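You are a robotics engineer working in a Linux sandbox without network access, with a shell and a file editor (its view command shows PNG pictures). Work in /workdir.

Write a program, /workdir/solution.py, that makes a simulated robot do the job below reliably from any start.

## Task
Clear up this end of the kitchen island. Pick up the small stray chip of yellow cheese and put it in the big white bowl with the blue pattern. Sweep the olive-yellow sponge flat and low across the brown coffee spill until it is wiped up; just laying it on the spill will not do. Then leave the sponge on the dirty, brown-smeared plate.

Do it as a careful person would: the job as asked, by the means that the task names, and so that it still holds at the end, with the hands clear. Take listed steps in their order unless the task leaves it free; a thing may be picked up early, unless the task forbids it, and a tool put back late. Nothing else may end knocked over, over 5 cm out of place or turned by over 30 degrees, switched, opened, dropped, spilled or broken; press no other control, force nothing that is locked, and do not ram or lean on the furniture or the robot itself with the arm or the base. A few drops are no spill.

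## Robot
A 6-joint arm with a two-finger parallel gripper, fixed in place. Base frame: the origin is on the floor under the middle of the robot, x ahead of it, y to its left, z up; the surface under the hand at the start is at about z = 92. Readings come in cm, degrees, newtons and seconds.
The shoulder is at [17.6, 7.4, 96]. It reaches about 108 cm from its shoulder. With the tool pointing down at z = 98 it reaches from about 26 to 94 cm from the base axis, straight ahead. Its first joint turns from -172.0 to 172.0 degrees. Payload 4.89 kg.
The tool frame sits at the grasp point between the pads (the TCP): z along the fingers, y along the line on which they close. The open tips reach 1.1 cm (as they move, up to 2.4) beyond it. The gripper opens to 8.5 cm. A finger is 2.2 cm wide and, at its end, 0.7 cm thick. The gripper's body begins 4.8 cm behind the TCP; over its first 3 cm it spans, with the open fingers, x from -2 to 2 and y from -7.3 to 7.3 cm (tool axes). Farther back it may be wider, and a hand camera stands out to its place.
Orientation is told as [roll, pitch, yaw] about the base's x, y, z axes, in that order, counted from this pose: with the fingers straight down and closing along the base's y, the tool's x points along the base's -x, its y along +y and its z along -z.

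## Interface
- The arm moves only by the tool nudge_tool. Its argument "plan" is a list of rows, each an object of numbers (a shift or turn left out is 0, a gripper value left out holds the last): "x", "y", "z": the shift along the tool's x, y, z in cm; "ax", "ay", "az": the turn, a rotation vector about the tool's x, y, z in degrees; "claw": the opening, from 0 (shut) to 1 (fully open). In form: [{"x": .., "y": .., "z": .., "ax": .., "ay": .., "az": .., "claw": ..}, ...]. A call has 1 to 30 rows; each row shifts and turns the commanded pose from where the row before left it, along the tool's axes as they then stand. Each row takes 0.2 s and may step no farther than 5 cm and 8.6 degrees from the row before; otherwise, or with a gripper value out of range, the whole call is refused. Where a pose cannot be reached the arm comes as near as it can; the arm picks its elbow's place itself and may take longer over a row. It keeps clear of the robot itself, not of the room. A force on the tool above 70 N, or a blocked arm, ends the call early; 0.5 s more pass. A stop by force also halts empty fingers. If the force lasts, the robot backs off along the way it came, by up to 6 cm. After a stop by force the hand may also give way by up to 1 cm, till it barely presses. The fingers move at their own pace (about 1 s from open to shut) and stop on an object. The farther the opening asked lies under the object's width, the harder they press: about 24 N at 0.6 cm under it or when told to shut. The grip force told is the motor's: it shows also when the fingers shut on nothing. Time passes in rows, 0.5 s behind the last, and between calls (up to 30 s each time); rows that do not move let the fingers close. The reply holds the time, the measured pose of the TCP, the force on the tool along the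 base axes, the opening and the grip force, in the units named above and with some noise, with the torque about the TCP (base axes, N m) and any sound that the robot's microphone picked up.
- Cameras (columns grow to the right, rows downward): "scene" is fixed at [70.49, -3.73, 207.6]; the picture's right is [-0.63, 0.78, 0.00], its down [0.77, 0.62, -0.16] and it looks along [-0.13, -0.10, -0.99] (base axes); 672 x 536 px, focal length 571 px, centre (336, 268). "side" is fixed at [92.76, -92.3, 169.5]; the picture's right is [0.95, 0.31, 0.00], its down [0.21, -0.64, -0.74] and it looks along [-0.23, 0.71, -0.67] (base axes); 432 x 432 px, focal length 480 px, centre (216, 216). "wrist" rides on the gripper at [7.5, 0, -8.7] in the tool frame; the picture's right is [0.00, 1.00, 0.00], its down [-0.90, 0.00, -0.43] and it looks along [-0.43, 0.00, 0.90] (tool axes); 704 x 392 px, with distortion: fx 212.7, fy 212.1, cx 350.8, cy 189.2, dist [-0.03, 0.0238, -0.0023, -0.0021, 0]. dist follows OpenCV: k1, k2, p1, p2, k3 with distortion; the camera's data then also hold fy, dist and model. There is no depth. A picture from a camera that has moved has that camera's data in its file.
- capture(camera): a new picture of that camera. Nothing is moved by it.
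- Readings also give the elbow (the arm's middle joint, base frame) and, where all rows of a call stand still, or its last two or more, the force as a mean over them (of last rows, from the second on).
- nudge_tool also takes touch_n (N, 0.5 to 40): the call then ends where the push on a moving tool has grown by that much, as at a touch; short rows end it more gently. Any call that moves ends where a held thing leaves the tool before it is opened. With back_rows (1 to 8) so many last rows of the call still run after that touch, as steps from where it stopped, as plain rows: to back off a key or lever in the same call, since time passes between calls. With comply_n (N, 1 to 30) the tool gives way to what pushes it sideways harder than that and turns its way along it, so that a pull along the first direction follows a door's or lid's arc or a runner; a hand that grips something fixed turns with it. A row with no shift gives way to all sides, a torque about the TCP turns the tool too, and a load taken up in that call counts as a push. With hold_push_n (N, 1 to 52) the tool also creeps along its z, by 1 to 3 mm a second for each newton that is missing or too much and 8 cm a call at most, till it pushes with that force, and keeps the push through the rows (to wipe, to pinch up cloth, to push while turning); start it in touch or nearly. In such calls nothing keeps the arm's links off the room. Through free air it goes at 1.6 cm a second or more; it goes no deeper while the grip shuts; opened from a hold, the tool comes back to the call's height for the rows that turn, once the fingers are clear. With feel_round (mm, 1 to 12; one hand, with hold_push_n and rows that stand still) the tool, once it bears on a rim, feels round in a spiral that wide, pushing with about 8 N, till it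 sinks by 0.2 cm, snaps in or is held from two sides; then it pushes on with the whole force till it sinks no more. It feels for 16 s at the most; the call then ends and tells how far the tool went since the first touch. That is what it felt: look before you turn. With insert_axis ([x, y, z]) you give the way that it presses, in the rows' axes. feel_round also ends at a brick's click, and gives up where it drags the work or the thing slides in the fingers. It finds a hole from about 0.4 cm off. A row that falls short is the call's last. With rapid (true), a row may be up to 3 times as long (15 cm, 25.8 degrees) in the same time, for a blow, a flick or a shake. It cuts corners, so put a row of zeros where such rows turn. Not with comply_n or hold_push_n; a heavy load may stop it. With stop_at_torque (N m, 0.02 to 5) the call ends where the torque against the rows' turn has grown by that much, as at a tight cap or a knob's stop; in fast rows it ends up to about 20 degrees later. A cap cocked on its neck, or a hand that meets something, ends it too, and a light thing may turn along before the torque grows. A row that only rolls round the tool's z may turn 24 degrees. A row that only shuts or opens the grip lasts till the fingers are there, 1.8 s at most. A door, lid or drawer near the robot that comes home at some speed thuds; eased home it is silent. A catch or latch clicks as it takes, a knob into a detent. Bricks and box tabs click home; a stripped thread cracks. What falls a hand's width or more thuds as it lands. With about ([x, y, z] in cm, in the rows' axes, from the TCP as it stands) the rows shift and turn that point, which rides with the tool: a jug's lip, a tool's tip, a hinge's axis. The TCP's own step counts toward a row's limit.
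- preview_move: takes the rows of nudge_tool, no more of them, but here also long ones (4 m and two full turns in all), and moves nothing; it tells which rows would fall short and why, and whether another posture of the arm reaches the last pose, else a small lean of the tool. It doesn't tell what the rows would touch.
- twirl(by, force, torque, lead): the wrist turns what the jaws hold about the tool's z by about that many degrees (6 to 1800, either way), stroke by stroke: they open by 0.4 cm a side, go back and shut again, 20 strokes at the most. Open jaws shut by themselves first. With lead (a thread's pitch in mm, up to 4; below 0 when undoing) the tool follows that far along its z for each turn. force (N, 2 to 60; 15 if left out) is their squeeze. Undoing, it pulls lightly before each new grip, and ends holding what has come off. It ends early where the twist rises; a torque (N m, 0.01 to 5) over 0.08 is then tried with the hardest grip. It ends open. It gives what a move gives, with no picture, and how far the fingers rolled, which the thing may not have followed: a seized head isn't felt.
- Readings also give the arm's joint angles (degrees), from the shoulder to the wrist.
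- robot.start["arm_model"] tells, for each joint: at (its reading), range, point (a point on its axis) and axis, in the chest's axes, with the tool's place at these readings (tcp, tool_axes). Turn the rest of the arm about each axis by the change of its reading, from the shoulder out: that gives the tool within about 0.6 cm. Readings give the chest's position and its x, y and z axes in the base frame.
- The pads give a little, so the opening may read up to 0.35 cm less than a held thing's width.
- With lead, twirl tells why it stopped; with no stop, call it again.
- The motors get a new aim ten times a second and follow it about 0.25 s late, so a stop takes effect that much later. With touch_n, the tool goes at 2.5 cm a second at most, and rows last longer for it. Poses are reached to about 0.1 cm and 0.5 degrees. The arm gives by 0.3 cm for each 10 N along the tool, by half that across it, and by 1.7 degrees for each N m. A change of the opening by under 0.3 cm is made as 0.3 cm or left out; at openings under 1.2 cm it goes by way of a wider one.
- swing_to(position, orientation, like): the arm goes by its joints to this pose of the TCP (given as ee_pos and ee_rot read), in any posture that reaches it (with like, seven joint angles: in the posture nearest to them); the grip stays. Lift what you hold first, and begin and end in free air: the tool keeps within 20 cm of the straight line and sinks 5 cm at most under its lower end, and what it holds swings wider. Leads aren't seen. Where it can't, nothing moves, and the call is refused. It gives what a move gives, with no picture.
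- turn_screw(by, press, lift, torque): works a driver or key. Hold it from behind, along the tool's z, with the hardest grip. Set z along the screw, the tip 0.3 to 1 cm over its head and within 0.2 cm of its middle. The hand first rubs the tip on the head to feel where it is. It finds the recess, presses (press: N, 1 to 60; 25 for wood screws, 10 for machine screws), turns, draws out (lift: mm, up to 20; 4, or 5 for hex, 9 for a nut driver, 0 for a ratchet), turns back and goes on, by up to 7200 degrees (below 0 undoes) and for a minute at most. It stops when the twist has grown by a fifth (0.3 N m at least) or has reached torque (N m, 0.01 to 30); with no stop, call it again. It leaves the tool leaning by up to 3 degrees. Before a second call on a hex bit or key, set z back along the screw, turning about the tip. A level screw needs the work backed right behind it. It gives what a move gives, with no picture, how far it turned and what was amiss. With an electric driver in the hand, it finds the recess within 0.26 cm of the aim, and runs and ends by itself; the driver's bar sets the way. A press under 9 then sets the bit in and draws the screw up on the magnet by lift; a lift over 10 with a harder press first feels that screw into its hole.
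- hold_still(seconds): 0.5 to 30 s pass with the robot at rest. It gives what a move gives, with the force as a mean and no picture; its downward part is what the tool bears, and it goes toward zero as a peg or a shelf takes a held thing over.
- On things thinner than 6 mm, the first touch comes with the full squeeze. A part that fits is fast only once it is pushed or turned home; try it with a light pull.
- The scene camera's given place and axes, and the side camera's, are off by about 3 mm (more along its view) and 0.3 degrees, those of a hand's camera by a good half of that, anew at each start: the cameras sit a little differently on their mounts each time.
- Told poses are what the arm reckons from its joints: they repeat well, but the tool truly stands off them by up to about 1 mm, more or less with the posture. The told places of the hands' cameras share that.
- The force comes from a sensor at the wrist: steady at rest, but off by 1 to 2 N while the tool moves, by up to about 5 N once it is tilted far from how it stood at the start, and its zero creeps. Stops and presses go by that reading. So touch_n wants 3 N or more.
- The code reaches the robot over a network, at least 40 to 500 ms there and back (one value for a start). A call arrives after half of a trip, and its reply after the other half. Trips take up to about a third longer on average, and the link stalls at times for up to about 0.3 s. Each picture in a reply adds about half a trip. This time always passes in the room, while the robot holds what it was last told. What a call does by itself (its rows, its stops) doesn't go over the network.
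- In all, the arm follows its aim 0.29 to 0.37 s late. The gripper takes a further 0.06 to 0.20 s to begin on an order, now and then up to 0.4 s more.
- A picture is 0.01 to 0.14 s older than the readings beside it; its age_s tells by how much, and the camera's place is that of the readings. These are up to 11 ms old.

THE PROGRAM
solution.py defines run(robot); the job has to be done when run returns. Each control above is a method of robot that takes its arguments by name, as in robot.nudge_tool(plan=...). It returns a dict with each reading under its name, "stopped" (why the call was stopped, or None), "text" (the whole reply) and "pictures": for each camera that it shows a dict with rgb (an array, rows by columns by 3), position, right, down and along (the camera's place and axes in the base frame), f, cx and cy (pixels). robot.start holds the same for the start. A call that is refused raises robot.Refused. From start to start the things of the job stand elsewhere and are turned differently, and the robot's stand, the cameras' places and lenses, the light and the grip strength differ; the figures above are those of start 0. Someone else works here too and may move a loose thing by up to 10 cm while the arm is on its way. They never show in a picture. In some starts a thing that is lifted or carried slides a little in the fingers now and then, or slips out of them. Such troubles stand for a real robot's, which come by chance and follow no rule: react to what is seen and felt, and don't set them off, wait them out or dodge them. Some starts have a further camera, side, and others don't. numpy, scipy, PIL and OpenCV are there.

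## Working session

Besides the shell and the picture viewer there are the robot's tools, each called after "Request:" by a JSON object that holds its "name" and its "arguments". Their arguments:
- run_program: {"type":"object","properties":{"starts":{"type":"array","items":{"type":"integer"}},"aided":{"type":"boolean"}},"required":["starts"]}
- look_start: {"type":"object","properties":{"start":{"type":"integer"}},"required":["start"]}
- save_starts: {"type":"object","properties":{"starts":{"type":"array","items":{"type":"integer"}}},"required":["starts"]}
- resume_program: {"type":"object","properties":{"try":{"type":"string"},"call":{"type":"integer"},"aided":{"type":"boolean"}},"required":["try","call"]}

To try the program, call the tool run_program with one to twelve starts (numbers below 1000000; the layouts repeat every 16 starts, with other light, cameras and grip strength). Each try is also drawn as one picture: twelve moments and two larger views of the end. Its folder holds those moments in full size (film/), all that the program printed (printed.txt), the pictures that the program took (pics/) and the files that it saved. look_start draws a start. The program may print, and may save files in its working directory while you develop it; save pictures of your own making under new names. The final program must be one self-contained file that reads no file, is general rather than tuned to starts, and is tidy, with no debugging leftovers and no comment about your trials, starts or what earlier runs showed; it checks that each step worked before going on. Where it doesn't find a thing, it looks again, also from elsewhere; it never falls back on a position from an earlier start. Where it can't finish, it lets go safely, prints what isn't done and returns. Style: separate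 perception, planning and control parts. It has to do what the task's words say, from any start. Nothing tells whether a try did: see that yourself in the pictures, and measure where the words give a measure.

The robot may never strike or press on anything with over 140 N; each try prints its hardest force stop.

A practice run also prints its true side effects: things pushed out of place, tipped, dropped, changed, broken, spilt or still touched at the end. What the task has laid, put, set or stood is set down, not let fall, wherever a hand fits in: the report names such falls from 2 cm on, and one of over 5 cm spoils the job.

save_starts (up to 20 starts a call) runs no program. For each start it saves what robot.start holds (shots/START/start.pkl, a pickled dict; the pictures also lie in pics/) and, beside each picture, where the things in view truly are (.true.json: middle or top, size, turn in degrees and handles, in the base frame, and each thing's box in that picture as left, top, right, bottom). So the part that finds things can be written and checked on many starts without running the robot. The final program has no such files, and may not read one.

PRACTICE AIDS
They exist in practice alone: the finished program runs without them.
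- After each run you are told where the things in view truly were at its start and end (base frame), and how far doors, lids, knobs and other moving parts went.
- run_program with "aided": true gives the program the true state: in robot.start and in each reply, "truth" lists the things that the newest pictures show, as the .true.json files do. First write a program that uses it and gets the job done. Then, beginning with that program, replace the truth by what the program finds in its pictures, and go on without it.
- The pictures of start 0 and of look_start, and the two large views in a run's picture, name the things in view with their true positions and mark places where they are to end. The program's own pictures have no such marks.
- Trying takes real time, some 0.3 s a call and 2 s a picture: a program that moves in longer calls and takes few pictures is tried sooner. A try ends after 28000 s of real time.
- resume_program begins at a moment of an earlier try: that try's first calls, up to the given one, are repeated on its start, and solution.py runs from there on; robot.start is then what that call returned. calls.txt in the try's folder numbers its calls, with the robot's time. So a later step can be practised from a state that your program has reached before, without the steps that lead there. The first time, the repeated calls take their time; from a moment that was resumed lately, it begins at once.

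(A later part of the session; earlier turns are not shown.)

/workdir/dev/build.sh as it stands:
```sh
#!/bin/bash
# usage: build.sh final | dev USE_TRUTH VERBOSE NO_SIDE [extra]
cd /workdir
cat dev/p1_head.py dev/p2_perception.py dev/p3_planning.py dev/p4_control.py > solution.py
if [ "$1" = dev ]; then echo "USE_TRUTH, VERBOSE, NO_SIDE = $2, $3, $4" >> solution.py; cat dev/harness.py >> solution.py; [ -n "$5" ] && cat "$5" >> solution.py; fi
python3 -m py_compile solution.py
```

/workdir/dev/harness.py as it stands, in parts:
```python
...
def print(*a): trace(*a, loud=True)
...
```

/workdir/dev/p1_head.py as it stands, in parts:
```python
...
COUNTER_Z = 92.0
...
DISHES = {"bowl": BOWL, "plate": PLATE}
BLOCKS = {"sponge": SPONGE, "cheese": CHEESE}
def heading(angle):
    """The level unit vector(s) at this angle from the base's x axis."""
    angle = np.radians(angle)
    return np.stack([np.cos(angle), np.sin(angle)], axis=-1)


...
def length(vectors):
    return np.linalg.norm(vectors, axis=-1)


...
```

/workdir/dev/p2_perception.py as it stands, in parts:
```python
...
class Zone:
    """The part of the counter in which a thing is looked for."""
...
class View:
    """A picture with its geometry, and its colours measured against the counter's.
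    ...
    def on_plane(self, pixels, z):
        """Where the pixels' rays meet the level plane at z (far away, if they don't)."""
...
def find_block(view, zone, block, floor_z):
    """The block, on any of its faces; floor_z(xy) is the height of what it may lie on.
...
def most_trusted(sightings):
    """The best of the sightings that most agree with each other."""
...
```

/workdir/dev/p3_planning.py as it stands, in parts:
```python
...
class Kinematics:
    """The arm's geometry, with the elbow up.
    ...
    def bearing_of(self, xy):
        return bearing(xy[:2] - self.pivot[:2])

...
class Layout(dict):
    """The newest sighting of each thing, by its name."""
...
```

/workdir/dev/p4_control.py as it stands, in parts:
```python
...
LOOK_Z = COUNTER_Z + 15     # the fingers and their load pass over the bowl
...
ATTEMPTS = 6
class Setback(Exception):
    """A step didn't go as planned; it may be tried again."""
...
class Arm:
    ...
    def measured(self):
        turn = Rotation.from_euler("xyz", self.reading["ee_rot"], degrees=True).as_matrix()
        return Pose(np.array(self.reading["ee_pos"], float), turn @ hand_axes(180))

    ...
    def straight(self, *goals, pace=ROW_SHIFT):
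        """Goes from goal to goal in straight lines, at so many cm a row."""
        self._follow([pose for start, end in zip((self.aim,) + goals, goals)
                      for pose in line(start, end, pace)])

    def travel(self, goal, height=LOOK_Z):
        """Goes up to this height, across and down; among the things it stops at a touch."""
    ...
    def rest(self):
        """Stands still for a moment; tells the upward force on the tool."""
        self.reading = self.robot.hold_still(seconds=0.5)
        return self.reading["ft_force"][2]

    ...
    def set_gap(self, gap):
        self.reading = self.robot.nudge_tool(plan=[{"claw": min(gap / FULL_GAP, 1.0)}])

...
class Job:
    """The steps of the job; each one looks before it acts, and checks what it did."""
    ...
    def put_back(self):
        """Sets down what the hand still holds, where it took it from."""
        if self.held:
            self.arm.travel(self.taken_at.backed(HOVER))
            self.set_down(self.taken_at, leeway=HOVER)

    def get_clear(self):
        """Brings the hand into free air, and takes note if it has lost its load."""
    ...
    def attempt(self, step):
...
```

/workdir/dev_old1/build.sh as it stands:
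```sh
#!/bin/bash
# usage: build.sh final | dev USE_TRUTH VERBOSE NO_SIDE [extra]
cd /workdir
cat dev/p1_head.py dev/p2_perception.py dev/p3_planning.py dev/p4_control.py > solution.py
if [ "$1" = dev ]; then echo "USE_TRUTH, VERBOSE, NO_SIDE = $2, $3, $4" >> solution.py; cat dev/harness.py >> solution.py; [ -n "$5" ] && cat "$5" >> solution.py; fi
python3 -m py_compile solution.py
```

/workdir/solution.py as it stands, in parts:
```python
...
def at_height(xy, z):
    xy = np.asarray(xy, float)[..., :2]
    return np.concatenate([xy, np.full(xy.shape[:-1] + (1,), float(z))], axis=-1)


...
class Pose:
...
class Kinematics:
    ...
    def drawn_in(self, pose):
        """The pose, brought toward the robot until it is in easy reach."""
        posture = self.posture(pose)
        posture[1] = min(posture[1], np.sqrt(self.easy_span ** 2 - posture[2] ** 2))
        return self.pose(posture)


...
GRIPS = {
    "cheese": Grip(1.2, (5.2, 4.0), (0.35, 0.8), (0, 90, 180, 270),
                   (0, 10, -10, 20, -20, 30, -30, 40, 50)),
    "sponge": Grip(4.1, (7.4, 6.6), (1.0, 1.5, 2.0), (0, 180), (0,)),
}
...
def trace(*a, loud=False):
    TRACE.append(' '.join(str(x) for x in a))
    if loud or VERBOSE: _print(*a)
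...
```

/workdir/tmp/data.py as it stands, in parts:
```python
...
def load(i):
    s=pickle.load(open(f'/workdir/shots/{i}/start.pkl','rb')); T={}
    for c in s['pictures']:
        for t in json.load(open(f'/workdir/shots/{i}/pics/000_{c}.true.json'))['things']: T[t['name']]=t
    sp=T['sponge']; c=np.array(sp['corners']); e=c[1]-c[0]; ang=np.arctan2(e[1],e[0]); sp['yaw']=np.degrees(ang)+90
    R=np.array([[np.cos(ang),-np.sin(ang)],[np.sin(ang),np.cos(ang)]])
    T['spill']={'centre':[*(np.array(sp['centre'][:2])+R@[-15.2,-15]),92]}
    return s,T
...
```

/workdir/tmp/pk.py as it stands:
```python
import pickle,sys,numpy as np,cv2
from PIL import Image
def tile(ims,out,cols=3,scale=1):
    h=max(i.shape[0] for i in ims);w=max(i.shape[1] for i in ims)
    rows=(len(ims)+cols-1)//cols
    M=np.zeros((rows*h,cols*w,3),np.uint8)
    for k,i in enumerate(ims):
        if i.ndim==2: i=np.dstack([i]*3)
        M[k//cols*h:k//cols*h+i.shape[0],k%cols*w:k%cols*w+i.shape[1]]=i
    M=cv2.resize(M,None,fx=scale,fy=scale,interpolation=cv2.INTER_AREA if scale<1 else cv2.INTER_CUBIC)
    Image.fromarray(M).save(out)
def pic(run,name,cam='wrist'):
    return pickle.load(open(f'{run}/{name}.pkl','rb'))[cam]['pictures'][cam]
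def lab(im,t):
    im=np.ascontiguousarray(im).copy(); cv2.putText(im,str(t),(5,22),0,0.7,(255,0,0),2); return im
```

```bash
cd /workdir && cat dev/p4_control.py; cat dev/harness.py
```

```text
# ------------------------------------------------------------------------------------------
# Control
# ------------------------------------------------------------------------------------------

ROW_SHIFT, ROW_TURN, ROWS_PER_CALL = 4.4, 7.8, 30
TOUCH_FORCE = 3.0
WIPE_FORCE = (2.0, 12.0)    # the least and the most with which the sponge is pressed down
LOOK_Z = COUNTER_Z + 15     # the fingers and their load pass over the bowl
TRAVEL_Z = COUNTER_Z + 21   # the fingers pass over mugs
STRAY_RADIUS = 14.0         # how far from its last place a thing is looked for first
ATTEMPTS = 6


class Setback(Exception):
    """A step didn't go as planned; it may be tried again."""


def difference(start, end):
    """The shift and the rotation vector from one pose to another, in the first one's axes."""
    turn = Rotation.from_matrix(start.axes.T @ end.axes).as_rotvec(degrees=True)
    return start.to_tool(end.position), turn


def spaced(path, pace):
    """Poses along path(0..1), a row apart, starting and ending gently."""
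    parts = np.linspace(0, 1, 25)
    samples = [path(part) for part in parts]
    moves = [difference(a, b) for a, b in zip(samples, samples[1:])]
    rows = np.cumsum([0] + [max(length(shift) / pace, length(turn) / ROW_TURN, 1e-6)
                            for shift, turn in moves])
    count = int(np.ceil(rows[-1])) + 2
    steps = np.minimum(np.minimum(np.arange(count), np.arange(count)[::-1]) + 1, 3)
    return [path(part)
            for part in np.interp(np.cumsum(steps) / steps.sum() * rows[-1], rows, parts)]


def line(start, end, pace):
    shift, turn = difference(start, end)
    return spaced(lambda part: Pose(
        start.to_base(shift * part),
        start.axes @ Rotation.from_rotvec(turn * part, degrees=True).as_matrix()), pace)


class Arm:
    """Moves the tool, and keeps track of the commanded pose from which the rows count."""

    def __init__(self, robot):
        self.robot = robot
        self.kinematics = Kinematics(robot.start)
        self.reading = robot.start
        self.aim = self.measured
        self.way_out = None     # where the last move began, if it was a feeling one

    @property
    def measured(self):
        turn = Rotation.from_euler("xyz", self.reading["ee_rot"], degrees=True).as_matrix()
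        return Pose(np.array(self.reading["ee_pos"], float), turn @ hand_axes(180))

    def _send(self, poses, **options):
        """Takes the tool through the poses, one to a row; tells why it stopped, if it did."""
        self.way_out = self.aim if options else None
        stopped = None
        while poses and not stopped:
            batch, poses = poses[:ROWS_PER_CALL], poses[ROWS_PER_CALL:]
            rows = [dict(zip(("x", "y", "z", "ax", "ay", "az"),
                             np.concatenate(difference(start, end)).tolist()))
                    for start, end in zip([self.aim] + batch, batch)]
            self.reading = self.robot.nudge_tool(plan=rows, **options)
            self.aim, stopped = batch[-1], self.reading["stopped"]
        shift, turn = difference(self.aim, self.measured)
        if length(turn) > 1.2:
            self.aim = Pose(self.aim.position, self.measured.axes)
        if stopped or length(shift) > 0.6:
            self.aim = Pose(self.measured.position, self.aim.axes)
        return stopped

    def _follow(self, poses, **options):
        stopped = self._send(poses, **options)
        if stopped:
            raise Setback(stopped)

    def _arc(self, start, end, pace):
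        first, last = self.kinematics.posture(start), self.kinematics.posture(end)
        return spaced(lambda part: self.kinematics.pose(first + (last - first) * part), pace)

    def straight(self, *goals, pace=ROW_SHIFT):
        """Goes from goal to goal in straight lines, at so many cm a row."""
        self._follow([pose for start, end in zip((self.aim,) + goals, goals)
                      for pose in line(start, end, pace)])

    def travel(self, goal, height=LOOK_Z):
        """Goes up to this height, across and down; among the things it stops at a touch."""
        stations = [self.aim] + [self.kinematics.drawn_in(pose.at(height))
                                 for pose in (self.aim, goal) if pose.position[2] < height - 1]
        among_things = goal.position[2] < LOOK_Z - 2
        if not among_things:
            stations.append(goal)
        self._follow([pose for start, end in zip(stations, stations[1:])
                      for pose in self._arc(start, end, ROW_SHIFT)])
        if among_things:
            self._follow(self._arc(self.aim, goal, pace=0.5), touch_n=TOUCH_FORCE + 1)
        if length(self.measured.position - goal.position) > 2:
            raise Setback("the arm fell short of its goal")

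    def rise(self, height=LOOK_Z):
        """Leaves by the way it felt its way in, and goes up."""
        if self.way_out:
            self.straight(self.way_out, pace=2.0)
        if self.aim.position[2] < height - 1:
            self._follow(self._arc(self.aim, self.kinematics.drawn_in(self.aim.at(height)), 3.0))

    def has_planned_posture(self):
        """Whether the joints stand as the kinematics have them, the wrist not flipped."""
        swing, _, _, _, yaw, roll = self.kinematics.posture(self.measured)
        joints = np.array(self.reading["joint angles"])
        return np.allclose(joints[[0, 5, 6]], (swing, yaw, roll), atol=15)

    def swing_to_planned_posture(self, goals):
        """Goes by the joints to the first of these poses that there is a way to."""
        for goal in goals:
            swing, _, _, _, yaw, roll = self.kinematics.posture(goal)
            turn = Rotation.from_matrix(goal.axes @ hand_axes(180).T)
            try:
                self.reading = self.robot.swing_to(
                    position=goal.position.tolist(),
                    orientation=turn.as_euler("xyz", degrees=True).tolist(),
                    like=[float(angle) for angle in (swing, 0, 0, 80, 80, yaw, roll)])
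            except self.robot.Refused:
                continue
            self.aim = self.measured
            if self.has_planned_posture():
                return
        raise Setback("the arm doesn't get into its working posture")

    def feel_toward(self, goal, force=TOUCH_FORCE):
        """Goes slowly toward the goal until it touches; tells how far short it stayed."""
        self._send(line(self.aim, goal, pace=0.4), touch_n=force)
        return length(self.measured.position - goal.position)

    def rest(self):
        """Stands still for a moment; tells the upward force on the tool."""
        self.reading = self.robot.hold_still(seconds=0.5)
        return self.reading["ft_force"][2]

    def settle(self):
        """Takes out what lies between the commanded and the measured pose, in free air."""
        goal = self.aim
        self.rest()
        shift, turn = difference(goal, self.measured)
        if length(shift) > 0.15 or length(turn) > 0.7:
            self.aim = self.measured
            self.straight(goal)

    @property
    def gap(self):
        return self.reading["finger_gap"]

    def set_gap(self, gap):
        self.reading = self.robot.nudge_tool(plan=[{"claw": min(gap / FULL_GAP, 1.0)}])

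    def grips(self):
        return self.gap > 1.5 and self.reading["finger_force"] > 1.5


class Scout:
    """Takes the pictures, and keeps the layout up to date."""

    def __init__(self, robot, arm):
        self.robot, self.arm = robot, arm
        self.layout = Layout()
        views = {camera: View(picture) for camera, picture in robot.start["pictures"].items()}
        self.fixed_cameras = [camera for camera in views if camera != "wrist"]
        self.counter = Zone(views["scene"].on_plane(views["scene"].centre, COUNTER_Z), 80.0)
        self.lookouts = plan_lookouts(arm.kinematics, self.counter.middle)
        for name in (*DISHES, *BLOCKS, "spill"):
            self.note(name, views.values())

    def view(self, camera="wrist"):
        return View(self.robot.capture(camera=camera)["pictures"][camera])

    def fixed_views(self):
        return [self.view(camera) for camera in self.fixed_cameras]

    def sight(self, name, view):
        """The thing in this view: near its last place, or anywhere if it has none."""
        zone = Zone(self.layout[name].xy, STRAY_RADIUS) if name in self.layout else self.counter
        if name in BLOCKS:
            return find_block(view, zone, BLOCKS[name], self.layout.floor_z)
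        return {"bowl": find_bowl, "plate": find_plate, "spill": find_spill}[name](view, zone)

    def note(self, name, views):
        """Enters the thing in the layout if these views show it, and tells whether they do."""
        found = [seen for seen in (self.sight(name, view) for view in views) if seen]
        if found:
            self.layout[name] = most_trusted(found)
        return bool(found)

    def note_others(self, view, but=None):
        """Brings the loose things up to date, from this view and the fixed cameras."""
        views = [view] + self.fixed_views()
        for name in (*DISHES, *BLOCKS):
            if name != but and name in self.layout:
                self.note(name, views)

    def search(self, name):
        """Looks for a thing with all cameras: near its last place, anywhere, from elsewhere."""
        views = [self.view()] + self.fixed_views()
        if self.note(name, views):
            return
        if self.layout.pop(name, None) and self.note(name, views):
            return
        for pose in self.lookouts:
            self.arm.travel(pose, TRAVEL_Z)
            if self.note(name, [self.view()] + self.fixed_views()):
                return
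        raise Setback(f"the {name} is nowhere to be seen")

    def place_of(self, name):
        if name not in self.layout:
            self.search(name)
        return self.layout[name].xy

    def look_closely(self, name, viewpoint, height=LOOK_Z):
        """Goes to viewpoint(place) until the hand's camera finds the thing at that place."""
        for _ in range(4):
            expected = self.place_of(name)
            self.arm.travel(viewpoint(expected), height)
            view = self.view()
            if not self.note(name, [view]):
                self.search(name)
            elif length(self.layout[name].xy - expected) < 3:
                return view
        self.layout.pop(name)
        raise Setback(f"the {name} doesn't show from close by")

    def look_down_on(self, name):
        """Measures a block from above, with the empty hand, and the things around it."""
        far = length(self.place_of(name) - self.arm.aim.position[:2]) > 25
        view = self.look_closely(name, lambda xy: plan_view(self.arm.kinematics, xy, LOOK_Z),
                                 TRAVEL_Z if far else LOOK_Z)
        self.note_others(view, but=name)
        self.note(name, [view])

    def check_unmoved(self, name, tolerance):
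        seen = self.sight(name, self.view())
        if seen is None or length(seen.xy - self.layout[name].xy) > tolerance:
            raise Setback(f"the {name} no longer shows where it was")


class Job:
    """The steps of the job; each one looks before it acts, and checks what it did."""

    def __init__(self, robot):
        self.setbacks = (Setback, robot.Refused)
        self.arm = Arm(robot)
        self.scout = Scout(robot, self.arm)
        self.kinematics, self.layout = self.arm.kinematics, self.scout.layout
        self.held = None        # the name of the block in the hand
        self.load = None        # its outline in the tool's axes
        self.taken_at = None    # the pose in which it was grasped
        self.blocked = []       # grasps on the way to which the hand met something
        self.swept = self.wiped = False

    # Handling

    def pick_up(self, name):
        """Takes a block that has just been looked down on."""
        block = self.layout[name]
        grasp, gap = plan_grasp(self.kinematics, self.layout, name, self.blocked)
        if grasp is None:
            raise Setback(f"the {name} is out of reach")
        self.blocked.append(grasp)
        self.arm.set_gap(gap)
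        self.arm.travel(grasp.backed(HOVER))
        self.arm.settle()
        self.scout.check_unmoved(name, tolerance=0.8)
        if self.arm.feel_toward(grasp) > 0.5:
            raise Setback(f"the fingers met something on their way to the {name}")
        self.scout.check_unmoved(name, tolerance=1.2)
        self.arm.set_gap(GRIPS[name].shut_gap)
        if not self.arm.grips():
            self.arm.set_gap(gap)
            raise Setback(f"the fingers missed the {name}")
        self.blocked.pop()
        self.held, self.taken_at = name, grasp
        self.load = grasp.to_tool(block_outline(block, self.layout.floor_z(block.xy)))
        del self.layout[name]
        self.arm.rise()
        self.check_held()

    def check_held(self):
        if not self.arm.grips():
            raise Setback(f"the {self.held} slipped out of the fingers")

    def release(self):
        """Opens the fingers just clear of the load, which is then expected under them."""
        size = BLOCKS[self.held].size
        xy = self.arm.aim.to_base(self.load.mean(axis=0))[:2]
        self.layout[self.held] = Sighting(xy, np.inf, bearing(self.arm.aim.axes[:, 0]), size)
        self.held = None
        self.arm.set_gap(max(self.arm.gap + 1.0, 1.3 * size[1]))

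    def set_down(self, pose, leeway):
        """Lowers the load to the pose until it rests, lets go of it and withdraws."""
        self.check_held()
        short = self.arm.feel_toward(pose.shifted(-0.4 * UP))
        self.arm.rest()
        self.check_held()
        if short > leeway + 0.4:
            raise Setback(f"the hand met something before the {self.held} was down")
        self.release()
        self.arm.rise()

    def put_back(self):
        """Sets down what the hand still holds, where it took it from."""
        if self.held:
            self.arm.travel(self.taken_at.backed(HOVER))
            self.set_down(self.taken_at, leeway=HOVER)

    def get_clear(self):
        """Brings the hand into free air, and takes note if it has lost its load."""
        self.arm.rest()
        if self.held and not self.arm.grips():
            self.release()
        self.arm.rise()
        if not self.arm.has_planned_posture():
            self.arm.swing_to_planned_posture(self.scout.lookouts)

    def take_sponge(self):
        """Has the sponge in the hand afterwards, its broad face down."""
        if self.held == "sponge":
            return
        self.put_back()
        self.scout.look_down_on("sponge")
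        if self.layout["sponge"].size != SPONGE.size:
            start, end = plan_topple(self.kinematics, self.layout)
            if start is None:
                raise Setback("the sponge stands on edge, out of reach")
            self.arm.set_gap(0.0)
            self.arm.travel(start)
            self.arm.feel_toward(end, force=TOUCH_FORCE + 2)
            self.arm.rise()
            self.arm.set_gap(FULL_GAP)
            self.scout.look_down_on("sponge")
        self.pick_up("sponge")

    # The cheese

    def cheese_is_in_bowl(self):
        return self.layout.lies_within("cheese", "bowl", BOWL.radius - 3)

    def way_into_bowl(self, middle):
        high, low = plan_into_bowl(self.kinematics, middle, self.load)
        if high is None:
            raise Setback("the bowl is out of reach")
        return high, low

    def put_cheese_in_bowl(self):
        if self.held != "cheese":
            self.put_back()
            self.scout.place_of("bowl")
            self.scout.look_down_on("cheese")
            if self.cheese_is_in_bowl():
                return
            self.pick_up("cheese")
        self.scout.look_closely("bowl", lambda xy: self.way_into_bowl(xy)[0])
        high, low = self.way_into_bowl(self.layout["bowl"].xy)
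        self.arm.straight(high)
        self.arm.settle()
        self.set_down(low, leeway=1.4)
        self.arm.set_gap(FULL_GAP)
        self.scout.note("bowl", [self.scout.view()])
        self.scout.search("cheese")
        if not self.cheese_is_in_bowl():
            raise Setback("the cheese isn't in the bowl")

    # The spill

    def look_for_stains(self):
        """What is left of the spill, seen past the sponge in the hand."""
        spill_xy = self.scout.place_of("spill")
        for z, beside in ((LOOK_Z + 3, 2.0), (LOOK_Z + 9, 3.0)):
            self.arm.travel(plan_view(self.kinematics, spill_xy, z, beside))
            self.check_held()
            view = self.scout.view()
            self.scout.note_others(view)
            stains, in_sight = find_stains(view, self.layout["spill"], self.layout.dishes())
            if len(stains) or in_sight > 0.9:
                return stains
        raise Setback("the place of the spill is hidden")

    def press_sponge_down(self, pose):
        """Sets the sponge on the counter with a light push; tells the tool's height there."""
        self.arm.travel(pose.shifted(2.0 * UP))
        self.arm.settle()
        weightless = self.arm.rest()
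        for depth in (0.0, 0.25, 0.5):
            self.arm.feel_toward(pose.shifted(-depth * UP), force=WIPE_FORCE[1])
            push = self.arm.rest() - weightless
            self.check_held()
            if push > WIPE_FORCE[0]:
                break
        else:
            raise Setback("the sponge doesn't come to lie on the counter")
        if self.arm.aim.position[2] > pose.position[2] + 1.2:
            raise Setback("the sponge met something over the counter")
        return self.arm.aim.position[2]

    def wipe_spill(self):
        self.scout.place_of("spill")
        self.take_sponge()
        stains = self.look_for_stains()
        if not len(stains) and not self.swept:
            del self.layout["spill"]
            raise Setback("the spill isn't where it seemed to be")
        if len(stains):
            strokes = plan_wipe(self.kinematics, self.layout, stains, self.load, self.arm.aim)
            if not strokes:
                raise Setback("there is no room to wipe")
            z = self.press_sponge_down(strokes[0][0])
            self.swept = True
            there_and_back = [pose.at(z) for start, end in strokes for pose in (start, end, start)]
            self.arm.straight(*there_and_back * 2, pace=1.5)
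            if len(self.look_for_stains()):
                raise Setback("some of the spill is left")
        self.wiped = True

    # The sponge

    def sponge_is_on_plate(self):
        return self.layout.lies_within("sponge", "plate", PLATE.radius - 6)

    def leave_sponge_on_plate(self):
        self.take_sponge()
        self.scout.look_closely("plate", lambda xy: plan_view(self.kinematics, xy, LOOK_Z + 1, -1))
        axes = self.arm.aim.axes
        z = PLATE.surface_z(0) + self.load[:, 2].max()
        low = Pose(at_height(self.layout["plate"].xy - (axes @ self.load.mean(axis=0))[:2], z), axes)
        self.arm.travel(low.shifted(3.0 * UP))
        self.scout.check_unmoved("plate", tolerance=2.0)
        self.set_down(low, leeway=2.0)
        self.scout.look_down_on("sponge")
        if not self.sponge_is_on_plate():
            raise Setback("the sponge isn't on the plate")

    # The whole

    def attempt(self, step):
        for _ in range(ATTEMPTS):
            try:
                self.get_clear()
                step()
                return
            except self.setbacks as setback:
                print(f"Setback: {setback}")

    def stand_back(self):
        """Empties the hand, lifts it away and takes a last look at everything."""
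        self.put_back()
        self.arm.rise(TRAVEL_Z + 5)
        self.scout.note_others(self.scout.view())

    def run(self):
        steps = (
            (self.put_cheese_in_bowl, self.cheese_is_in_bowl, "the cheese isn't in the bowl"),
            (self.wipe_spill, lambda: self.wiped, "the spill isn't wiped up"),
            (self.leave_sponge_on_plate, self.sponge_is_on_plate, "the sponge isn't on the plate"),
        )
        for _ in range(2):
            for step, is_done, _ in steps:
                if not is_done():
                    self.attempt(step)
            self.attempt(self.stand_back)
            undone = [lack for _, is_done, lack in steps if not is_done()]
            if not undone:
                print("Done: cheese in the bowl, spill wiped up, sponge on the plate.")
                return
        print(f"Not done: {'; '.join(undone)}.")


def run(robot):
    Job(robot).run()


# ---- development harness ----
import pickle, sys, time
np.set_printoptions(precision=2, suppress=True, linewidth=200)
TN = {'cheese': 'hard cheese', 'sponge': 'sponge', 'bowl': 'patterned bowl', 'plate': 'supper plate'}
TRACE = []
def trace(*a, loud=False):
    TRACE.append(' '.join(str(x) for x in a))
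    if loud or VERBOSE: _print(*a)
_print = print
def print(*a): trace(*a, loud=True)
class Tap:
    def __init__(s, robot):
        s.r = robot; s.start = robot.start; s.Refused = robot.Refused; s.n = 0; s.log = []; s.last = robot.start; s.T = {}; s.job = None; s.handled = set()
        if NO_SIDE:
            s.start = dict(robot.start); s.start['pictures'] = {k: v for k, v in robot.start['pictures'].items() if k != 'side'}
        s.see(robot.start)
        for c, p in s.start['pictures'].items():
            s.log.append(dict(n=0, cam=c, pic=p, truth=robot.start.get('truth'), known=dict(s.T), pose=(s.last['ee_pos'], s.last['ee_rot']), gap=s.last['finger_gap'], stack=['start', 'start'], held=None))
    def see(s, r):
        for t in r.get('truth') or []:
            o = s.T.get(t['name'])
            if o and length(np.array(o['centre']) - t['centre']) > 0.5: trace('   truth', s.n, t['name'], o['centre'], '->', t['centre'], t.get('tilt', ''), loud=t['name'] not in s.handled)
            s.T[t['name']] = t
    def __getattr__(s, name):
        def call(**kw):
            r = getattr(s.r, name)(**kw); s.n += 1
            if s.job and s.job.held: s.handled.add(TN[s.job.held])
            if name == 'capture':
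                s.see(r)
                s.log.append(dict(n=s.n, cam=kw['camera'], pic=r['pictures'][kw['camera']], truth=r.get('truth'), known=dict(s.T), pose=(s.last['ee_pos'], s.last['ee_rot']), gap=s.last['finger_gap'], stack=[f for f in stack()], held=s.job.held))
            elif 'ee_pos' in r:
                s.last = r
                odd = r['stopped'] and 'changed by as much' not in r['stopped']
                heard = [l for l in r['text'].split('\n') if any(w in l for w in ('sound', 'heard', 'thud'))]
                trace(s.n, stack()[-2:], len(kw.get('plan', [])), 't', r['time_s'], r['ee_pos'], r['ee_rot'], 'F', r['ft_force'], 'gap', r['finger_gap'], r['finger_force'], 'q', r['joint angles'][3], r['joint angles'][6], (r['stopped'] or '')[:90], heard or '', loud=bool(odd or heard))
            return r
        return call
def stack():
    f = sys._getframe(2); out = []
    while f and f.f_code.co_name != 'run':
        if not f.f_code.co_name.startswith(('_', '<')): out.append(f.f_code.co_name)
        f = f.f_back
    return out[::-1]
_sight = Scout.sight
def sight(self, name, view, *a, **k):
    seen = _sight(self, name, view, *a, **k); t = self.robot.T.get(TN.get(name))
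    if t:
        xy = np.array(t['centre'][:2]); yaw = t.get('yaw', 0)
        if name == 'sponge':
            c = np.array(t['corners'])[:, :2]; e = max((c[1] - c[0], c[2] - c[1]), key=length); yaw = bearing(e)
        if seen is None: trace('   sight', name, int(view.focal[0]), 'none')
        else: trace('   sight', name, int(view.focal[0]), 'err', seen.xy - xy, 'dyaw %.1f' % ((seen.yaw - yaw + 45) % 90 - 45) if seen.size else '', seen.size or '', 'doubt %.2f' % seen.doubt, loud=not USE_TRUTH and length(seen.xy - xy) > 3)
        if USE_TRUTH: return Sighting(xy, 0.1, yaw, {'cheese': CHEESE.size, 'sponge': SPONGE.size}.get(name))
    else:
        trace('   sight', name, int(view.focal[0]), seen and (seen.xy, seen.size, round(seen.doubt, 2)))
    return seen
Scout.sight = sight
def run(robot):
    tap = Tap(robot)
    try:
        tap.job = Job(tap); tap.job.run()
    finally:
        pickle.dump(tap.log, open('log.pkl', 'wb')); open('trace.txt', 'w').write('\n'.join(TRACE) + '\n')
        _print('calls', tap.n, 'time', tap.last['time_s'])

_stains = find_stains
def find_stains(*a):
    r = _stains(*a); trace('   stains', len(r[0]) * 0.04, 'in sight', r[1]); return r
```

```bash
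cd /workdir && cat tmp/evalall.py tmp/data.py tmp/logs.py; ls shots | wc -l; ls runs; nproc
```

```text
import sys; sys.path.insert(0,'/workdir/tmp')
from logs import *
from data import load
from multiprocessing import Pool

TN={'cheese':'hard cheese','sponge':'sponge','bowl':'patterned bowl','plate':'supper plate'}
def cases(src):
    if isinstance(src,int):
        s,T=load(src)
        for c,p in s['pictures'].items(): yield f's{src}:0:{c}',p,T,None,'start'
    else:
        L=pickle.load(open(src,'rb')); name=src.split('/')[-2]
        for e in L:
            if not e['known']: continue
            T=dict(e['known']); held=e.get('held')
            if 'held' not in e:
                held='cheese' if abs(e['gap']-2.4)<.3 else 'sponge' if abs(e['gap']-4.3)<.3 else None
            yield f"{name}:{e['n']}:{e['cam']}",e['pic'],T,held,'/'.join(e['stack'][1:-1][-2:])
def layout_of(T):
    l=Layout()
    for n in('bowl','plate'):
        if TN[n] in T: l[n]=Sighting(np.array(T[TN[n]]['centre'][:2]),.1)
    return l
def work(src):
    out=[]
    for tag,p,T,held,st in cases(src):
        v=View(p); l=layout_of(T)
        for n in NAMES:
            if n==held or TN[n] not in T: continue
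            STAT.clear(); Z=WIDE if st in('start','') else Zone(np.array(T[TN[n]]['centre'][:2])+[3,4],14.)
            r={'cheese':lambda:find_block(v,Z,CHEESE,l.floor_z),'sponge':lambda:find_block(v,Z,SPONGE,l.floor_z),'bowl':lambda:find_bowl(v,Z),'plate':lambda:find_plate(v,Z)}[n]()
            xy=np.array(T[TN[n]]['centre'][:2])
            out.append(dict(tag=tag,name=n,st=st,cam=tag.split(':')[-1],held=held,err=None if r is None else length(r.xy-xy),r=r and (r.xy,r.size,r.doubt),stat=[(length(s[0]-xy),)+tuple(s[1:]) for s in STAT],inview=bool(v.project(np.array(T[TN[n]]['centre']))[1])))
    return out
WIDE=Zone(np.array([55.,-25.]),80.)
NAMES=sys.argv[1].split(',')
if __name__=='__main__':
    cv2.setNumThreads(1)
    srcs=list(range(60))+sorted(glob.glob('/workdir/runs/*/log.pkl'))
    if len(sys.argv)>2: srcs=sorted(glob.glob(f'/workdir/runs/{sys.argv[2]}*/log.pkl'))
    with Pool() as P: R=sum(P.map(work,srcs,1),[])
    pickle.dump(R,open('/workdir/tmp/R.pkl','wb'))
    G={}
    for r in R: G.setdefault((r['name'],r['cam'],r['st'],r['held']),[]).append(r)
    for k,g in sorted(G.items(),key=str):
        good=[r['err'] for r in g if r['err'] is not None and r['err']<2]; bad=[r for r in g if r['err'] is not None and r['err']>=2]
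        if good or bad: print(*k,'n',len(g),'inview',sum(r['inview'] for r in g),'good',len(good),'bad',len(bad),np.percentile(good,[50,100]) if good else '',[ (b['tag'][-22:],round(b['err'],1)) for b in bad[:3]])
import pickle,json,numpy as np,cv2
def load(i):
    s=pickle.load(open(f'/workdir/shots/{i}/start.pkl','rb')); T={}
    for c in s['pictures']:
        for t in json.load(open(f'/workdir/shots/{i}/pics/000_{c}.true.json'))['things']: T[t['name']]=t
    sp=T['sponge']; c=np.array(sp['corners']); e=c[1]-c[0]; ang=np.arctan2(e[1],e[0]); sp['yaw']=np.degrees(ang)+90
    R=np.array([[np.cos(ang),-np.sin(ang)],[np.sin(ang),np.cos(ang)]])
    T['spill']={'centre':[*(np.array(sp['centre'][:2])+R@[-15.2,-15]),92]}
    return s,T
def proj(p,P):
    d=np.asarray(P,float)-p['position']; z=d@p['along']; x=d@p['right']/z; y=d@p['down']/z
    if 'dist' in p:
        k1,k2,p1,p2,k3=p['dist']; r=x*x+y*y; g=1+k1*r+k2*r*r
        x,y=x*g+2*p1*x*y+p2*(r+2*x*x),y*g+p1*(r+2*y*y)+2*p2*x*y
    return np.stack([p['cx']+p['f']*x,p['cy']+p.get('fy',p['f'])*y],-1)
import sys,glob,pickle,time; sys.path.insert(0,'/workdir/tmp')
from pk import *
exec(open('/workdir/dev/p1_head.py').read()+open('/workdir/dev/p2_perception.py').read()+open('/workdir/dev/p3_planning.py').read())
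STAT=[]
np.set_printoptions(precision=2,suppress=True,linewidth=200)
def entry(a):
    run,n,*cam=a.split(':'); cam=cam[0] if cam else 'wrist'
    if run.startswith('s') and run[1:].isdigit():
        return dict(pic=pickle.load(open(f'/workdir/shots/{run[1:]}/start.pkl','rb'))['pictures'][cam])
    L=pickle.load(open(sorted(glob.glob(f'/workdir/runs/*{run}/log.pkl'))[-1],'rb'))
    return [e for e in L if e['n']==int(n) and e['cam']==cam][0]
80
004_start10
005_start10
006_start10
007_start13
008_start0
008_start12
008_start4
008_start7
009_start17
009_start18
009_start19
009_start21
009_start22
009_start24
009_start25
009_start26
009_start27
009_start29
009_start30
009_start31
010_start100
010_start101
010_start102
010_start103
010_start104
010_start105
010_start106
010_start107
010_start108
010_start109
010_start110
010_start111
012_start108
012_start136
013_start136
013_start44
014_start136
014_start44
015_start108
015_start112
015_start113
015_start114
015_start115
015_start116
015_start117
015_start118
015_start119
015_start121
015_start122
015_start136
2
```

View /workdir/start0/pics/000_scene.png

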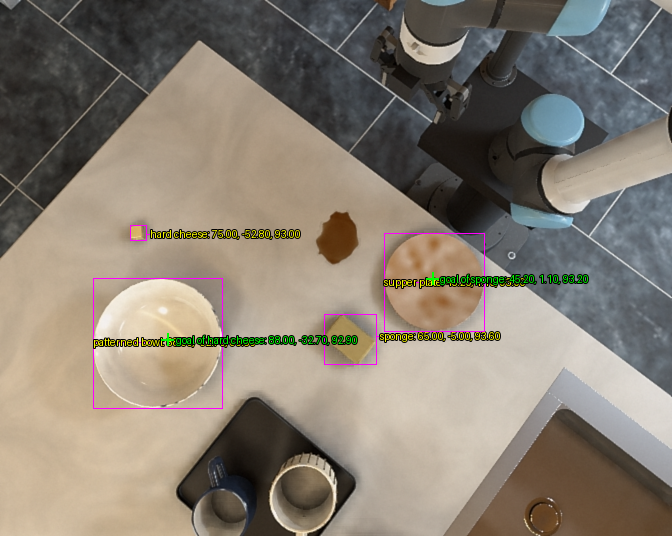

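```bash
cd /workdir && cat > tmp/zone.py <<'E'
import sys,os; sys.path.insert(0,'/workdir/tmp')
from logs import *
from data import load
TN={'cheese':'hard cheese','sponge':'sponge','bowl':'patterned bowl','plate':'supper plate','spill':'spill'}
rows=[]
for i in sorted(int(x) for x in os.listdir('/workdir/shots')):
    try: s,T=load(i)
    except Exception as e: print(i,e); continue
    k=Kinematics(s); v=View(s['pictures']['scene'])
    c=v.on_plane(v.centre,COUNTER_Z); b=k.bearing_of(c)
    P=np.array([T[t]['centre'][:2] for t in TN.values() if t in T])
    rows.append([i,len(P),length(P-c).max()]+[length(P-(k.pivot[:2]+d*heading(b))).max() for d in (45,55,65)]+[length(P-k.pivot[:2]).max(),length(P).max(),length(P).min(),b]+[min(k.bearing_of(p) for p in P),max(k.bearing_of(p) for p in P)])
R=np.array(rows); print(R.max(0)); print(R.min(0))
E
python3 tmp/zone.py
```

```text
[236.     5.    78.44  79.07  75.58  73.3  106.32 111.04  60.23  -2.31 -24.44  30.58]
[  0.     5.    31.6   40.07  30.21  32.42  84.93  90.34  42.19 -69.91 -88.91 -39.12]
```

```bash
cd /workdir && cat > tmp/zone2.py <<'E'
import sys,os; sys.path.insert(0,'/workdir/tmp')
from logs import *
from data import load
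from multiprocessing import Pool
TN={'cheese':'hard cheese','sponge':'sponge','bowl':'patterned bowl','plate':'supper plate','spill':'spill'}
def work(i):
    s,T=load(i); out=[]
    views={c:View(p) for c,p in s['pictures'].items()}
    c=views['scene'].on_plane(views['scene'].centre,COUNTER_Z)
    for R in (80,100):
        Z=Zone(c,R)
        for side in (1,0):
            l=Layout()
            for n in (*DISHES,*BLOCKS,'spill'):
                f=lambda v: find_block(v,Z,BLOCKS[n],l.floor_z) if n in BLOCKS else {"bowl": find_bowl, "plate": find_plate, "spill": find_spill}[n](v,Z)
                found=[x for x in (f(v) for cam,v in views.items() if side or cam!='side') if x]
                if found: l[n]=most_trusted(found)
                err=length(l[n].xy-T[TN[n]]['centre'][:2]) if found else None
                if err is None or err>3: out.append((i,R,side,n,err))
            if 'side' not in views: break
    return out
if __name__=='__main__':
    cv2.setNumThreads(1)
    with Pool() as P:
        for o in P.imap(work,sorted(int(x) for x in os.listdir('/workdir/shots'))):
            for r in o: print(r)
E
time python3 tmp/zone2.py
```

```text
real	2m31.254s
user	4m36.496s
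sys	0m19.674s
```

```bash
cd /workdir && cp -r dev dev_old2 && python3 - <<'E'
p='dev/p4_control.py'; s=open(p).read()
s=s.replace('''STRAY_RADIUS = 14.0         # how far from its last place a thing is looked for first
''','''STRAY_RADIUS = 14.0         # how far from its last place a thing is looked for first
SEARCH_RADIUS = 100.0       # and how far from the middle of the scene camera's picture at all
''')
s=s.replace('''        self.counter = Zone(views["scene"].on_plane(views["scene"].centre, COUNTER_Z), 80.0)
''','''        scene = views["scene"]
        self.counter = Zone(scene.on_plane(scene.centre, COUNTER_Z), SEARCH_RADIUS)
''')
s=s.replace('''    def attempt(self, step):
        for _ in range(ATTEMPTS):
            try:
                self.get_clear()
                step()
''','''    def attempt(self, step):
        """Tries a step until it works; a load may have slid, so it is taken anew now and then."""
        for setbacks in range(ATTEMPTS):
            try:
                self.get_clear()
                if setbacks and setbacks % 2 == 0:
                    self.put_back()
                step()
''')
open(p,'w').write(s)
E
cat > dev/x_faults.py <<'E'


# ---- fault injection (development only) ----
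def _drop(job, name):
    """Opens the fingers behind the program's back."""
    trace('FAULT: dropping', name, 'at', job.arm.measured.position, loud=True)
    g = job.arm.gap
    job.arm.set_gap(min(g + 2.0, 8.5)); job.arm.rest(); job.arm.set_gap(GRIPS[name].shut_gap)
FAULT = {}
_run = run
def run(robot):
    FAULT['kind'] = KIND(robot) if callable(KIND) else KIND
    trace('FAULT kind', FAULT['kind'], loud=True)
    _run(robot)
def once(kind):
    if kind in FAULT['kind'] and not FAULT.get(kind):
        FAULT[kind] = True
        return True
_pick = Job.pick_up
def pick_up(self, name):
    _pick(self, name)
    arm = self.arm
    if name == 'cheese':
        b = self.layout['bowl'].xy; p = arm.aim.position[:2]; u = (p - b) / length(p - b)
        for kind, d in (('cheese_near_bowl', 13.8), ('cheese_on_rim', 11.5), ('cheese_in_bowl', 8.0)):
            if once(kind):
                arm.travel(self.kinematics.drawn_in(Pose(at_height(b + u * d, LOOK_Z), arm.aim.axes))); _drop(self, name)
    if name == 'sponge':
        if once('sponge_lift'): _drop(self, name)
        if once('sponge_over_spill'):
            arm.travel(Pose(at_height(self.layout['spill'].xy + [1, 2], LOOK_Z), arm.aim.axes)); _drop(self, name)
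        if once('sponge_plate_rim'):
            b = self.layout['plate'].xy; p = arm.aim.position[:2]; u = (p - b) / length(p - b)
            arm.travel(Pose(at_height(b + u * 9.5, LOOK_Z), arm.aim.axes)); _drop(self, name)
        if once('sponge_edge'):
            a = arm.aim
            for sign in (1, -1):
                g = Pose(at_height(a.position, COUNTER_Z + 12), a.axes @ Rotation.from_rotvec([sign * 65, 0, 0], degrees=True).as_matrix())
                if g.axes[:2, 2] @ (a.position[:2] - self.kinematics.pivot[:2]) > 0: break
            arm.straight(g); _drop(self, name); arm.straight(a)
Job.pick_up = pick_up
E
cat > /tmp/kind.py <<'E'
KINDS = [('cheese_near_bowl', 'sponge_lift'), ('cheese_on_rim', 'sponge_over_spill'), ('cheese_in_bowl', 'sponge_plate_rim'), ('cheese_near_bowl', 'sponge_edge')]
def KIND(robot):
    return KINDS[int(abs(robot.start['ee_pos'][0] * 100 + robot.start['ee_pos'][1] * 100)) % len(KINDS)]
E
cat /tmp/kind.py dev/x_faults.py > /tmp/extra.py; dev/build.sh dev 0 0 0 /tmp/extra.py; tail -5 solution.py
```

```text
            for sign in (1, -1):
                g = Pose(at_height(a.position, COUNTER_Z + 12), a.axes @ Rotation.from_rotvec([sign * 65, 0, 0], degrees=True).as_matrix())
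                if g.axes[:2, 2] @ (a.position[:2] - self.kinematics.pivot[:2]) > 0: break
            arm.straight(g); _drop(self, name); arm.straight(a)
Job.pick_up = pick_up
```

```bash
cd /workdir && python3 - <<'E'
p='dev/x_faults.py'; s=open(p).read()
s=s.replace("""job.arm.set_gap(GRIPS[name].shut_gap)
FAULT""","""job.arm.set_gap(GRIPS[name].shut_gap)
    if back is not None: job.arm.straight(back)
    raise Setback('injected drop')
FAULT""").replace("def _drop(job, name):","def _drop(job, name, back=None):").replace("_drop(self, name); arm.straight(a)","_drop(self, name, a)")
open(p,'w').write(s)
E
cat /tmp/kind.py dev/x_faults.py > /tmp/extra.py; dev/build.sh dev 0 0 0 /tmp/extra.py
```

```text
(no output)
```

Request:
{"name": "run_program", "arguments": {"starts": [200,201,202,203,205,206,207,208], "aided": true}}

```text
start 200: the program ran to its end; ended at 348 s after 360 calls; force stops 0; side effects: none; picture: runs/016_start200/film.png
truly, at the start (base frame, cm): hard cheese middle [8.0, -71.2, 93.0], turned 147.0 degrees; patterned bowl middle [40.4, -88.3, 96.3], turned -40.0 degrees; sponge middle [38.9, -46.0, 93.6]; supper plate middle [38.0, -26.0, 93.0], turned -132.0 degrees
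truly, at the end (base frame, cm): hard cheese middle [41.7, -67.4, 93.2], turned 99.0 degrees; patterned bowl middle [40.4, -88.3, 96.3], turned -40.0 degrees; sponge middle [38.0, -25.8, 94.5]; supper plate middle [38.0, -26.0, 93.0], turned -132.0 degrees; speckled mug middle [64.5, -72.0, 98.9], turned -170.0 degrees; ribbed mug middle [67.6, -57.8, 98.9], turned -10.0 degrees; black tray middle [65.1, -65.1, 92.8], turned 135.0 degrees
FAULT kind ('cheese_on_rim', 'sponge_over_spill')
FAULT: dropping cheese at [ 29.46 -78.48 106.99]
17 ['pick_up', 'set_gap'] 1 t 33.6 [29.43, -78.53, 107.02] [-0.1, 0.1, 146.9] F [-0.3, 0.2, 0.1] gap 4.36 0.1 q 28.8 130.3  ['heard: thud']
Setback: injected drop
Setback: the cheese doesn't show from close by
Setback: the cheese doesn't show from close by
Setback: the cheese doesn't show from close by
Setback: the cheese doesn't show from close by
Setback: the cheese doesn't show from close by
FAULT: dropping sponge at [ 18.16 -43.96 107.05]
Setback: injected drop
   sight sponge 647 err [-2.32 -2.84] dyaw 5.2 (5.6, 3.2, 8.6) doubt 0.82
Setback: the cheese doesn't show from close by
Setback: the cheese doesn't show from close by
Setback: the cheese doesn't show from close by
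Setback: the cheese doesn't show from close by
Setback: the cheese doesn't show from close by
Setback: the cheese doesn't show from close by
Not done: the cheese isn't in the bowl.
calls 360 time 346.6

start 201: the program ran to its end; ended at 198 s after 128 calls; force stops 0; side effects: none; picture: runs/016_start201/film.png
truly, at the start (base frame, cm): hard cheese middle [54.7, -42.9, 93.0], turned 130.0 degrees; patterned bowl middle [86.2, -42.0, 96.3], turned -44.0 degrees; sponge middle [65.0, 0.0, 93.6]; supper plate middle [59.2, 23.6, 93.0], turned -131.0 degrees
truly, at the end (base frame, cm): hard cheese middle [83.4, -40.7, 93.8], turned 66.0 degrees; patterned bowl middle [86.2, -42.0, 96.3], turned -44.0 degrees; sponge middle [59.2, 23.9, 94.5]; supper plate middle [59.2, 23.6, 93.0], turned -131.0 degrees; wooden cooking spoon middle [97.4, 28.6, 109.7], turned -155.0 degrees; ribbed mug middle [93.7, 11.9, 98.9], turned 35.0 degrees; stoneware spoon jug middle [97.0, 30.0, 105.3], turned -160.0 degrees; black tray middle [97.0, 5.0, 92.8], turned -180.0 degrees; skimmer middle [101.9, 33.6, 110.6], turned 24.0 degrees
truly, parts that move: pop-up plug slides from 0 (shut) to 6 (open) mm: 0 at the start, 0 to 0 on the way, 0 at the end
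FAULT kind ('cheese_on_rim', 'sponge_over_spill')
FAULT: dropping cheese at [ 74.71 -42.79 107.04]
Setback: injected drop
FAULT: dropping sponge at [ 50.6  -12.74 107.04]
Setback: injected drop
Done: cheese in the bowl, spill wiped up, sponge on the plate.
calls 128 time 198.1

start 202: the program ran to its end; ended at 250 s after 153 calls; force stops 0; side effects: none; picture: runs/016_start202/film.png
truly, at the start (base frame, cm): hard cheese middle [52.7, -50.7, 93.0], turned -179.0 degrees; patterned bowl middle [82.1, -37.7, 96.3], turned 77.0 degrees; sponge middle [65.0, 0.0, 93.6]; supper plate middle [41.9, 4.9, 93.0], turned -88.0 degrees
truly, at the end (base frame, cm): hard cheese middle [82.1, -37.7, 93.8], turned 157.0 degrees; patterned bowl middle [82.1, -37.7, 96.3], turned 77.0 degrees; sponge middle [42.1, 4.9, 94.5]; supper plate middle [41.9, 4.9, 93.0], turned -88.0 degrees
FAULT kind ('cheese_near_bowl', 'sponge_edge')
FAULT: dropping cheese at [ 69.98 -43.2  107.05]
17 ['pick_up', 'set_gap'] 1 t 31.1 [69.96, -43.22, 107.07] [-0.1, 0.0, -176.9] F [-0.9, 0.0, -0.4] gap 4.36 0.1 q 47.1 132.8  ['heard: thud']
Setback: injected drop
Setback: the cheese no longer shows where it was
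Setback: the cheese no longer shows where it was
FAULT: dropping sponge at [ 65.21   0.14 104.03]
Setback: injected drop
Done: cheese in the bowl, spill wiped up, sponge on the plate.
calls 153 time 249.4

start 203: the program ran to its end; ended at 204 s after 125 calls; force stops 0; side effects: none; picture: runs/016_start203/film.png
truly, at the start (base frame, cm): hard cheese middle [66.6, -35.3, 93.0], turned 107.0 degrees; patterned bowl middle [104.1, -37.8, 96.3], turned 117.0 degrees; sponge middle [65.0, 5.0, 93.6]; supper plate middle [56.1, 29.6, 93.0], turned -42.0 degrees
truly, at the end (base frame, cm): hard cheese middle [100.9, -36.9, 93.6], turned 73.0 degrees; patterned bowl middle [104.1, -37.8, 96.3], turned 117.0 degrees; sponge middle [56.6, 29.4, 94.5]; supper plate middle [56.1, 29.6, 93.0], turned -42.0 degrees; wooden cooking spoon middle [97.4, 33.6, 109.7], turned -155.0 degrees; ribbed mug middle [93.7, 16.9, 98.9], turned 35.0 degrees; stoneware spoon jug middle [97.0, 35.0, 105.3], turned -160.0 degrees
truly, parts that move: pop-up plug slides from 0 (shut) to 6 (open) mm: 0 at the start, 0 to 0 on the way, 0 at the end
FAULT kind ('cheese_in_bowl', 'sponge_plate_rim')
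FAULT: dropping cheese at [ 82.62 -28.94 107.11]
17 ['pick_up', 'set_gap'] 1 t 29.6 [82.61, -28.97, 107.12] [0.0, 0.0, -161.9] F [0.6, 0.3, 0.7] gap 4.52 0.0 q 28.9 131.8  ['heard: thud']
Setback: injected drop
FAULT: dropping sponge at [ 59.65  21.32 107.02]
Setback: injected drop
Done: cheese in the bowl, spill wiped up, sponge on the plate.
calls 125 time 203.7

start 205: the program ran to its end; ended at 206 s after 128 calls; force stops 0; side effects: none; picture: runs/016_start205/film.png
truly, at the start (base frame, cm): hard cheese middle [43.0, -57.9, 93.0], turned -83.0 degrees; patterned bowl middle [83.7, -38.4, 96.3], turned 130.0 degrees; sponge middle [65.0, -5.0, 93.6]; supper plate middle [44.7, 11.7, 93.0], turned -23.0 degrees
truly, at the end (base frame, cm): hard cheese middle [76.0, -38.0, 93.6], turned -26.0 degrees; patterned bowl middle [76.0, -38.3, 96.3], turned 130.0 degrees; sponge middle [44.6, 11.7, 94.5]; supper plate middle [44.7, 11.7, 93.0], turned -23.0 degrees
FAULT kind ('cheese_on_rim', 'sponge_over_spill')
FAULT: dropping cheese at [ 73.51 -43.48 107.09]
Setback: injected drop
   truth 23 patterned bowl [83.7, -38.4, 96.3] -> [77.6, -38.3, 96.3] 0
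   truth 24 patterned bowl [77.6, -38.3, 96.3] -> [76.0, -38.3, 96.3] 0
FAULT: dropping sponge at [ 50.71 -17.98 107.05]
Setback: injected drop
Done: cheese in the bowl, spill wiped up, sponge on the plate.
calls 128 time 205.7

start 206: the program ran to its end; ended at 466 s after 289 calls; force stops 0; side effects: dirty plate was pushed out of place; picture: runs/016_start206/film.png
truly, at the start (base frame, cm): hard cheese middle [60.5, -27.4, 93.0], turned -142.0 degrees; patterned bowl middle [93.7, -47.0, 96.3], turned 135.0 degrees; sponge middle [70.0, -5.0, 93.6]; supper plate middle [59.4, 21.3, 93.0], turned -165.0 degrees
truly, at the end (base frame, cm): hard cheese middle [94.0, -47.1, 93.6], turned 65.0 degrees; patterned bowl middle [93.7, -47.0, 96.3], turned 135.0 degrees; sponge middle [56.6, 20.6, 94.5]; supper plate middle [56.7, 20.6, 93.0], turned -133.0 degrees; wooden cooking spoon middle [102.4, 23.6, 109.7], turned -155.0 degrees; ribbed mug middle [98.7, 6.9, 98.9], turned 35.0 degrees
truly, parts that move: pop-up plug slides from 0 (shut) to 6 (open) mm: 0 at the start, 0 to 0 on the way, 0 at the end
FAULT kind ('cheese_in_bowl', 'sponge_plate_rim')
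FAULT: dropping cheese at [ 79.1  -36.99 107.05]
17 ['pick_up', 'set_gap'] 1 t 29.2 [79.08, -37.0, 107.04] [-0.1, -0.1, -140.8] F [-0.2, 0.3, -0.3] gap 4.36 0.2 q 28.7 104.5  ['heard: thud']
Setback: injected drop
FAULT: dropping sponge at [ 63.48  12.03 107.1 ]
Setback: injected drop
   truth 85 supper plate [59.4, 21.3, 93.0] -> [58.6, 21.2, 93.0] 0
Setback: the sponge doesn't come to lie on the counter
   truth 123 supper plate [58.6, 21.2, 93.0] -> [57.7, 21.0, 93.0] 0
Setback: the sponge doesn't come to lie on the counter
Setback: the sponge doesn't come to lie on the counter
   truth 178 supper plate [57.7, 21.0, 93.0] -> [56.7, 20.6, 93.0] 0
Setback: some of the spill is left
Setback: the sponge doesn't come to lie on the counter
Done: cheese in the bowl, spill wiped up, sponge on the plate.
calls 289 time 465.9

start 207: the program ran to its end; ended at 157 s after 103 calls; force stops 0; side effects: none; picture: runs/016_start207/film.png
truly, at the start (base frame, cm): hard cheese middle [71.0, -27.4, 93.0], turned 25.0 degrees; patterned bowl middle [89.6, -38.0, 96.3], turned 83.0 degrees; sponge middle [70.0, -5.0, 93.6]; supper plate middle [65.9, 15.8, 93.0], turned 66.0 degrees
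truly, at the end (base frame, cm): hard cheese middle [90.8, -38.9, 93.6], turned 125.0 degrees; patterned bowl middle [89.6, -38.0, 96.3], turned 83.0 degrees; sponge middle [66.2, 15.8, 94.5]; supper plate middle [65.9, 15.8, 93.0], turned 66.0 degrees; ribbed mug middle [98.7, 6.9, 98.9], turned 35.0 degrees; wooden cooking spoon middle [102.4, 23.6, 109.7], turned -155.0 degrees; stoneware spoon jug middle [102.0, 25.0, 105.3], turned -160.0 degrees; black tray middle [102.0, 0.0, 92.8], turned -180.0 degrees
truly, parts that move: pop-up plug slides from 0 (shut) to 6 (open) mm: 0 at the start, 0 to 0 on the way, 0 at the end
FAULT kind ('cheese_in_bowl', 'sponge_plate_rim')
FAULT: dropping cheese at [ 81.05 -32.85 107.1 ]
Setback: injected drop
FAULT: dropping sponge at [ 67.75   6.76 107.  ]
Setback: injected drop
Done: cheese in the bowl, spill wiped up, sponge on the plate.
calls 103 time 156.5

start 208: the program ran to its end; ended at 256 s after 149 calls; force stops 0; side effects: none; picture: runs/016_start208/film.png
truly, at the start (base frame, cm): hard cheese middle [75.0, -52.8, 93.0], turned 47.0 degrees; patterned bowl middle [88.0, -32.7, 96.3], turned 117.0 degrees; sponge middle [65.0, -5.0, 93.6]; supper plate middle [45.2, 1.1, 93.0], turned -71.0 degrees
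truly, at the end (base frame, cm): hard cheese middle [85.9, -31.8, 93.6], turned 162.0 degrees; patterned bowl middle [88.0, -32.7, 96.3], turned 117.0 degrees; sponge middle [45.2, 1.0, 94.5]; supper plate middle [45.2, 1.1, 93.0], turned -71.0 degrees
FAULT kind ('cheese_near_bowl', 'sponge_edge')
FAULT: dropping cheese at [ 76.73 -41.25 106.98]
Setback: injected drop
Setback: the cheese no longer shows where it was
Setback: the cheese no longer shows where it was
FAULT: dropping sponge at [ 64.98  -5.18 104.04]
Setback: injected drop
Done: cheese in the bowl, spill wiped up, sponge on the plate.
calls 149 time 254.9
```

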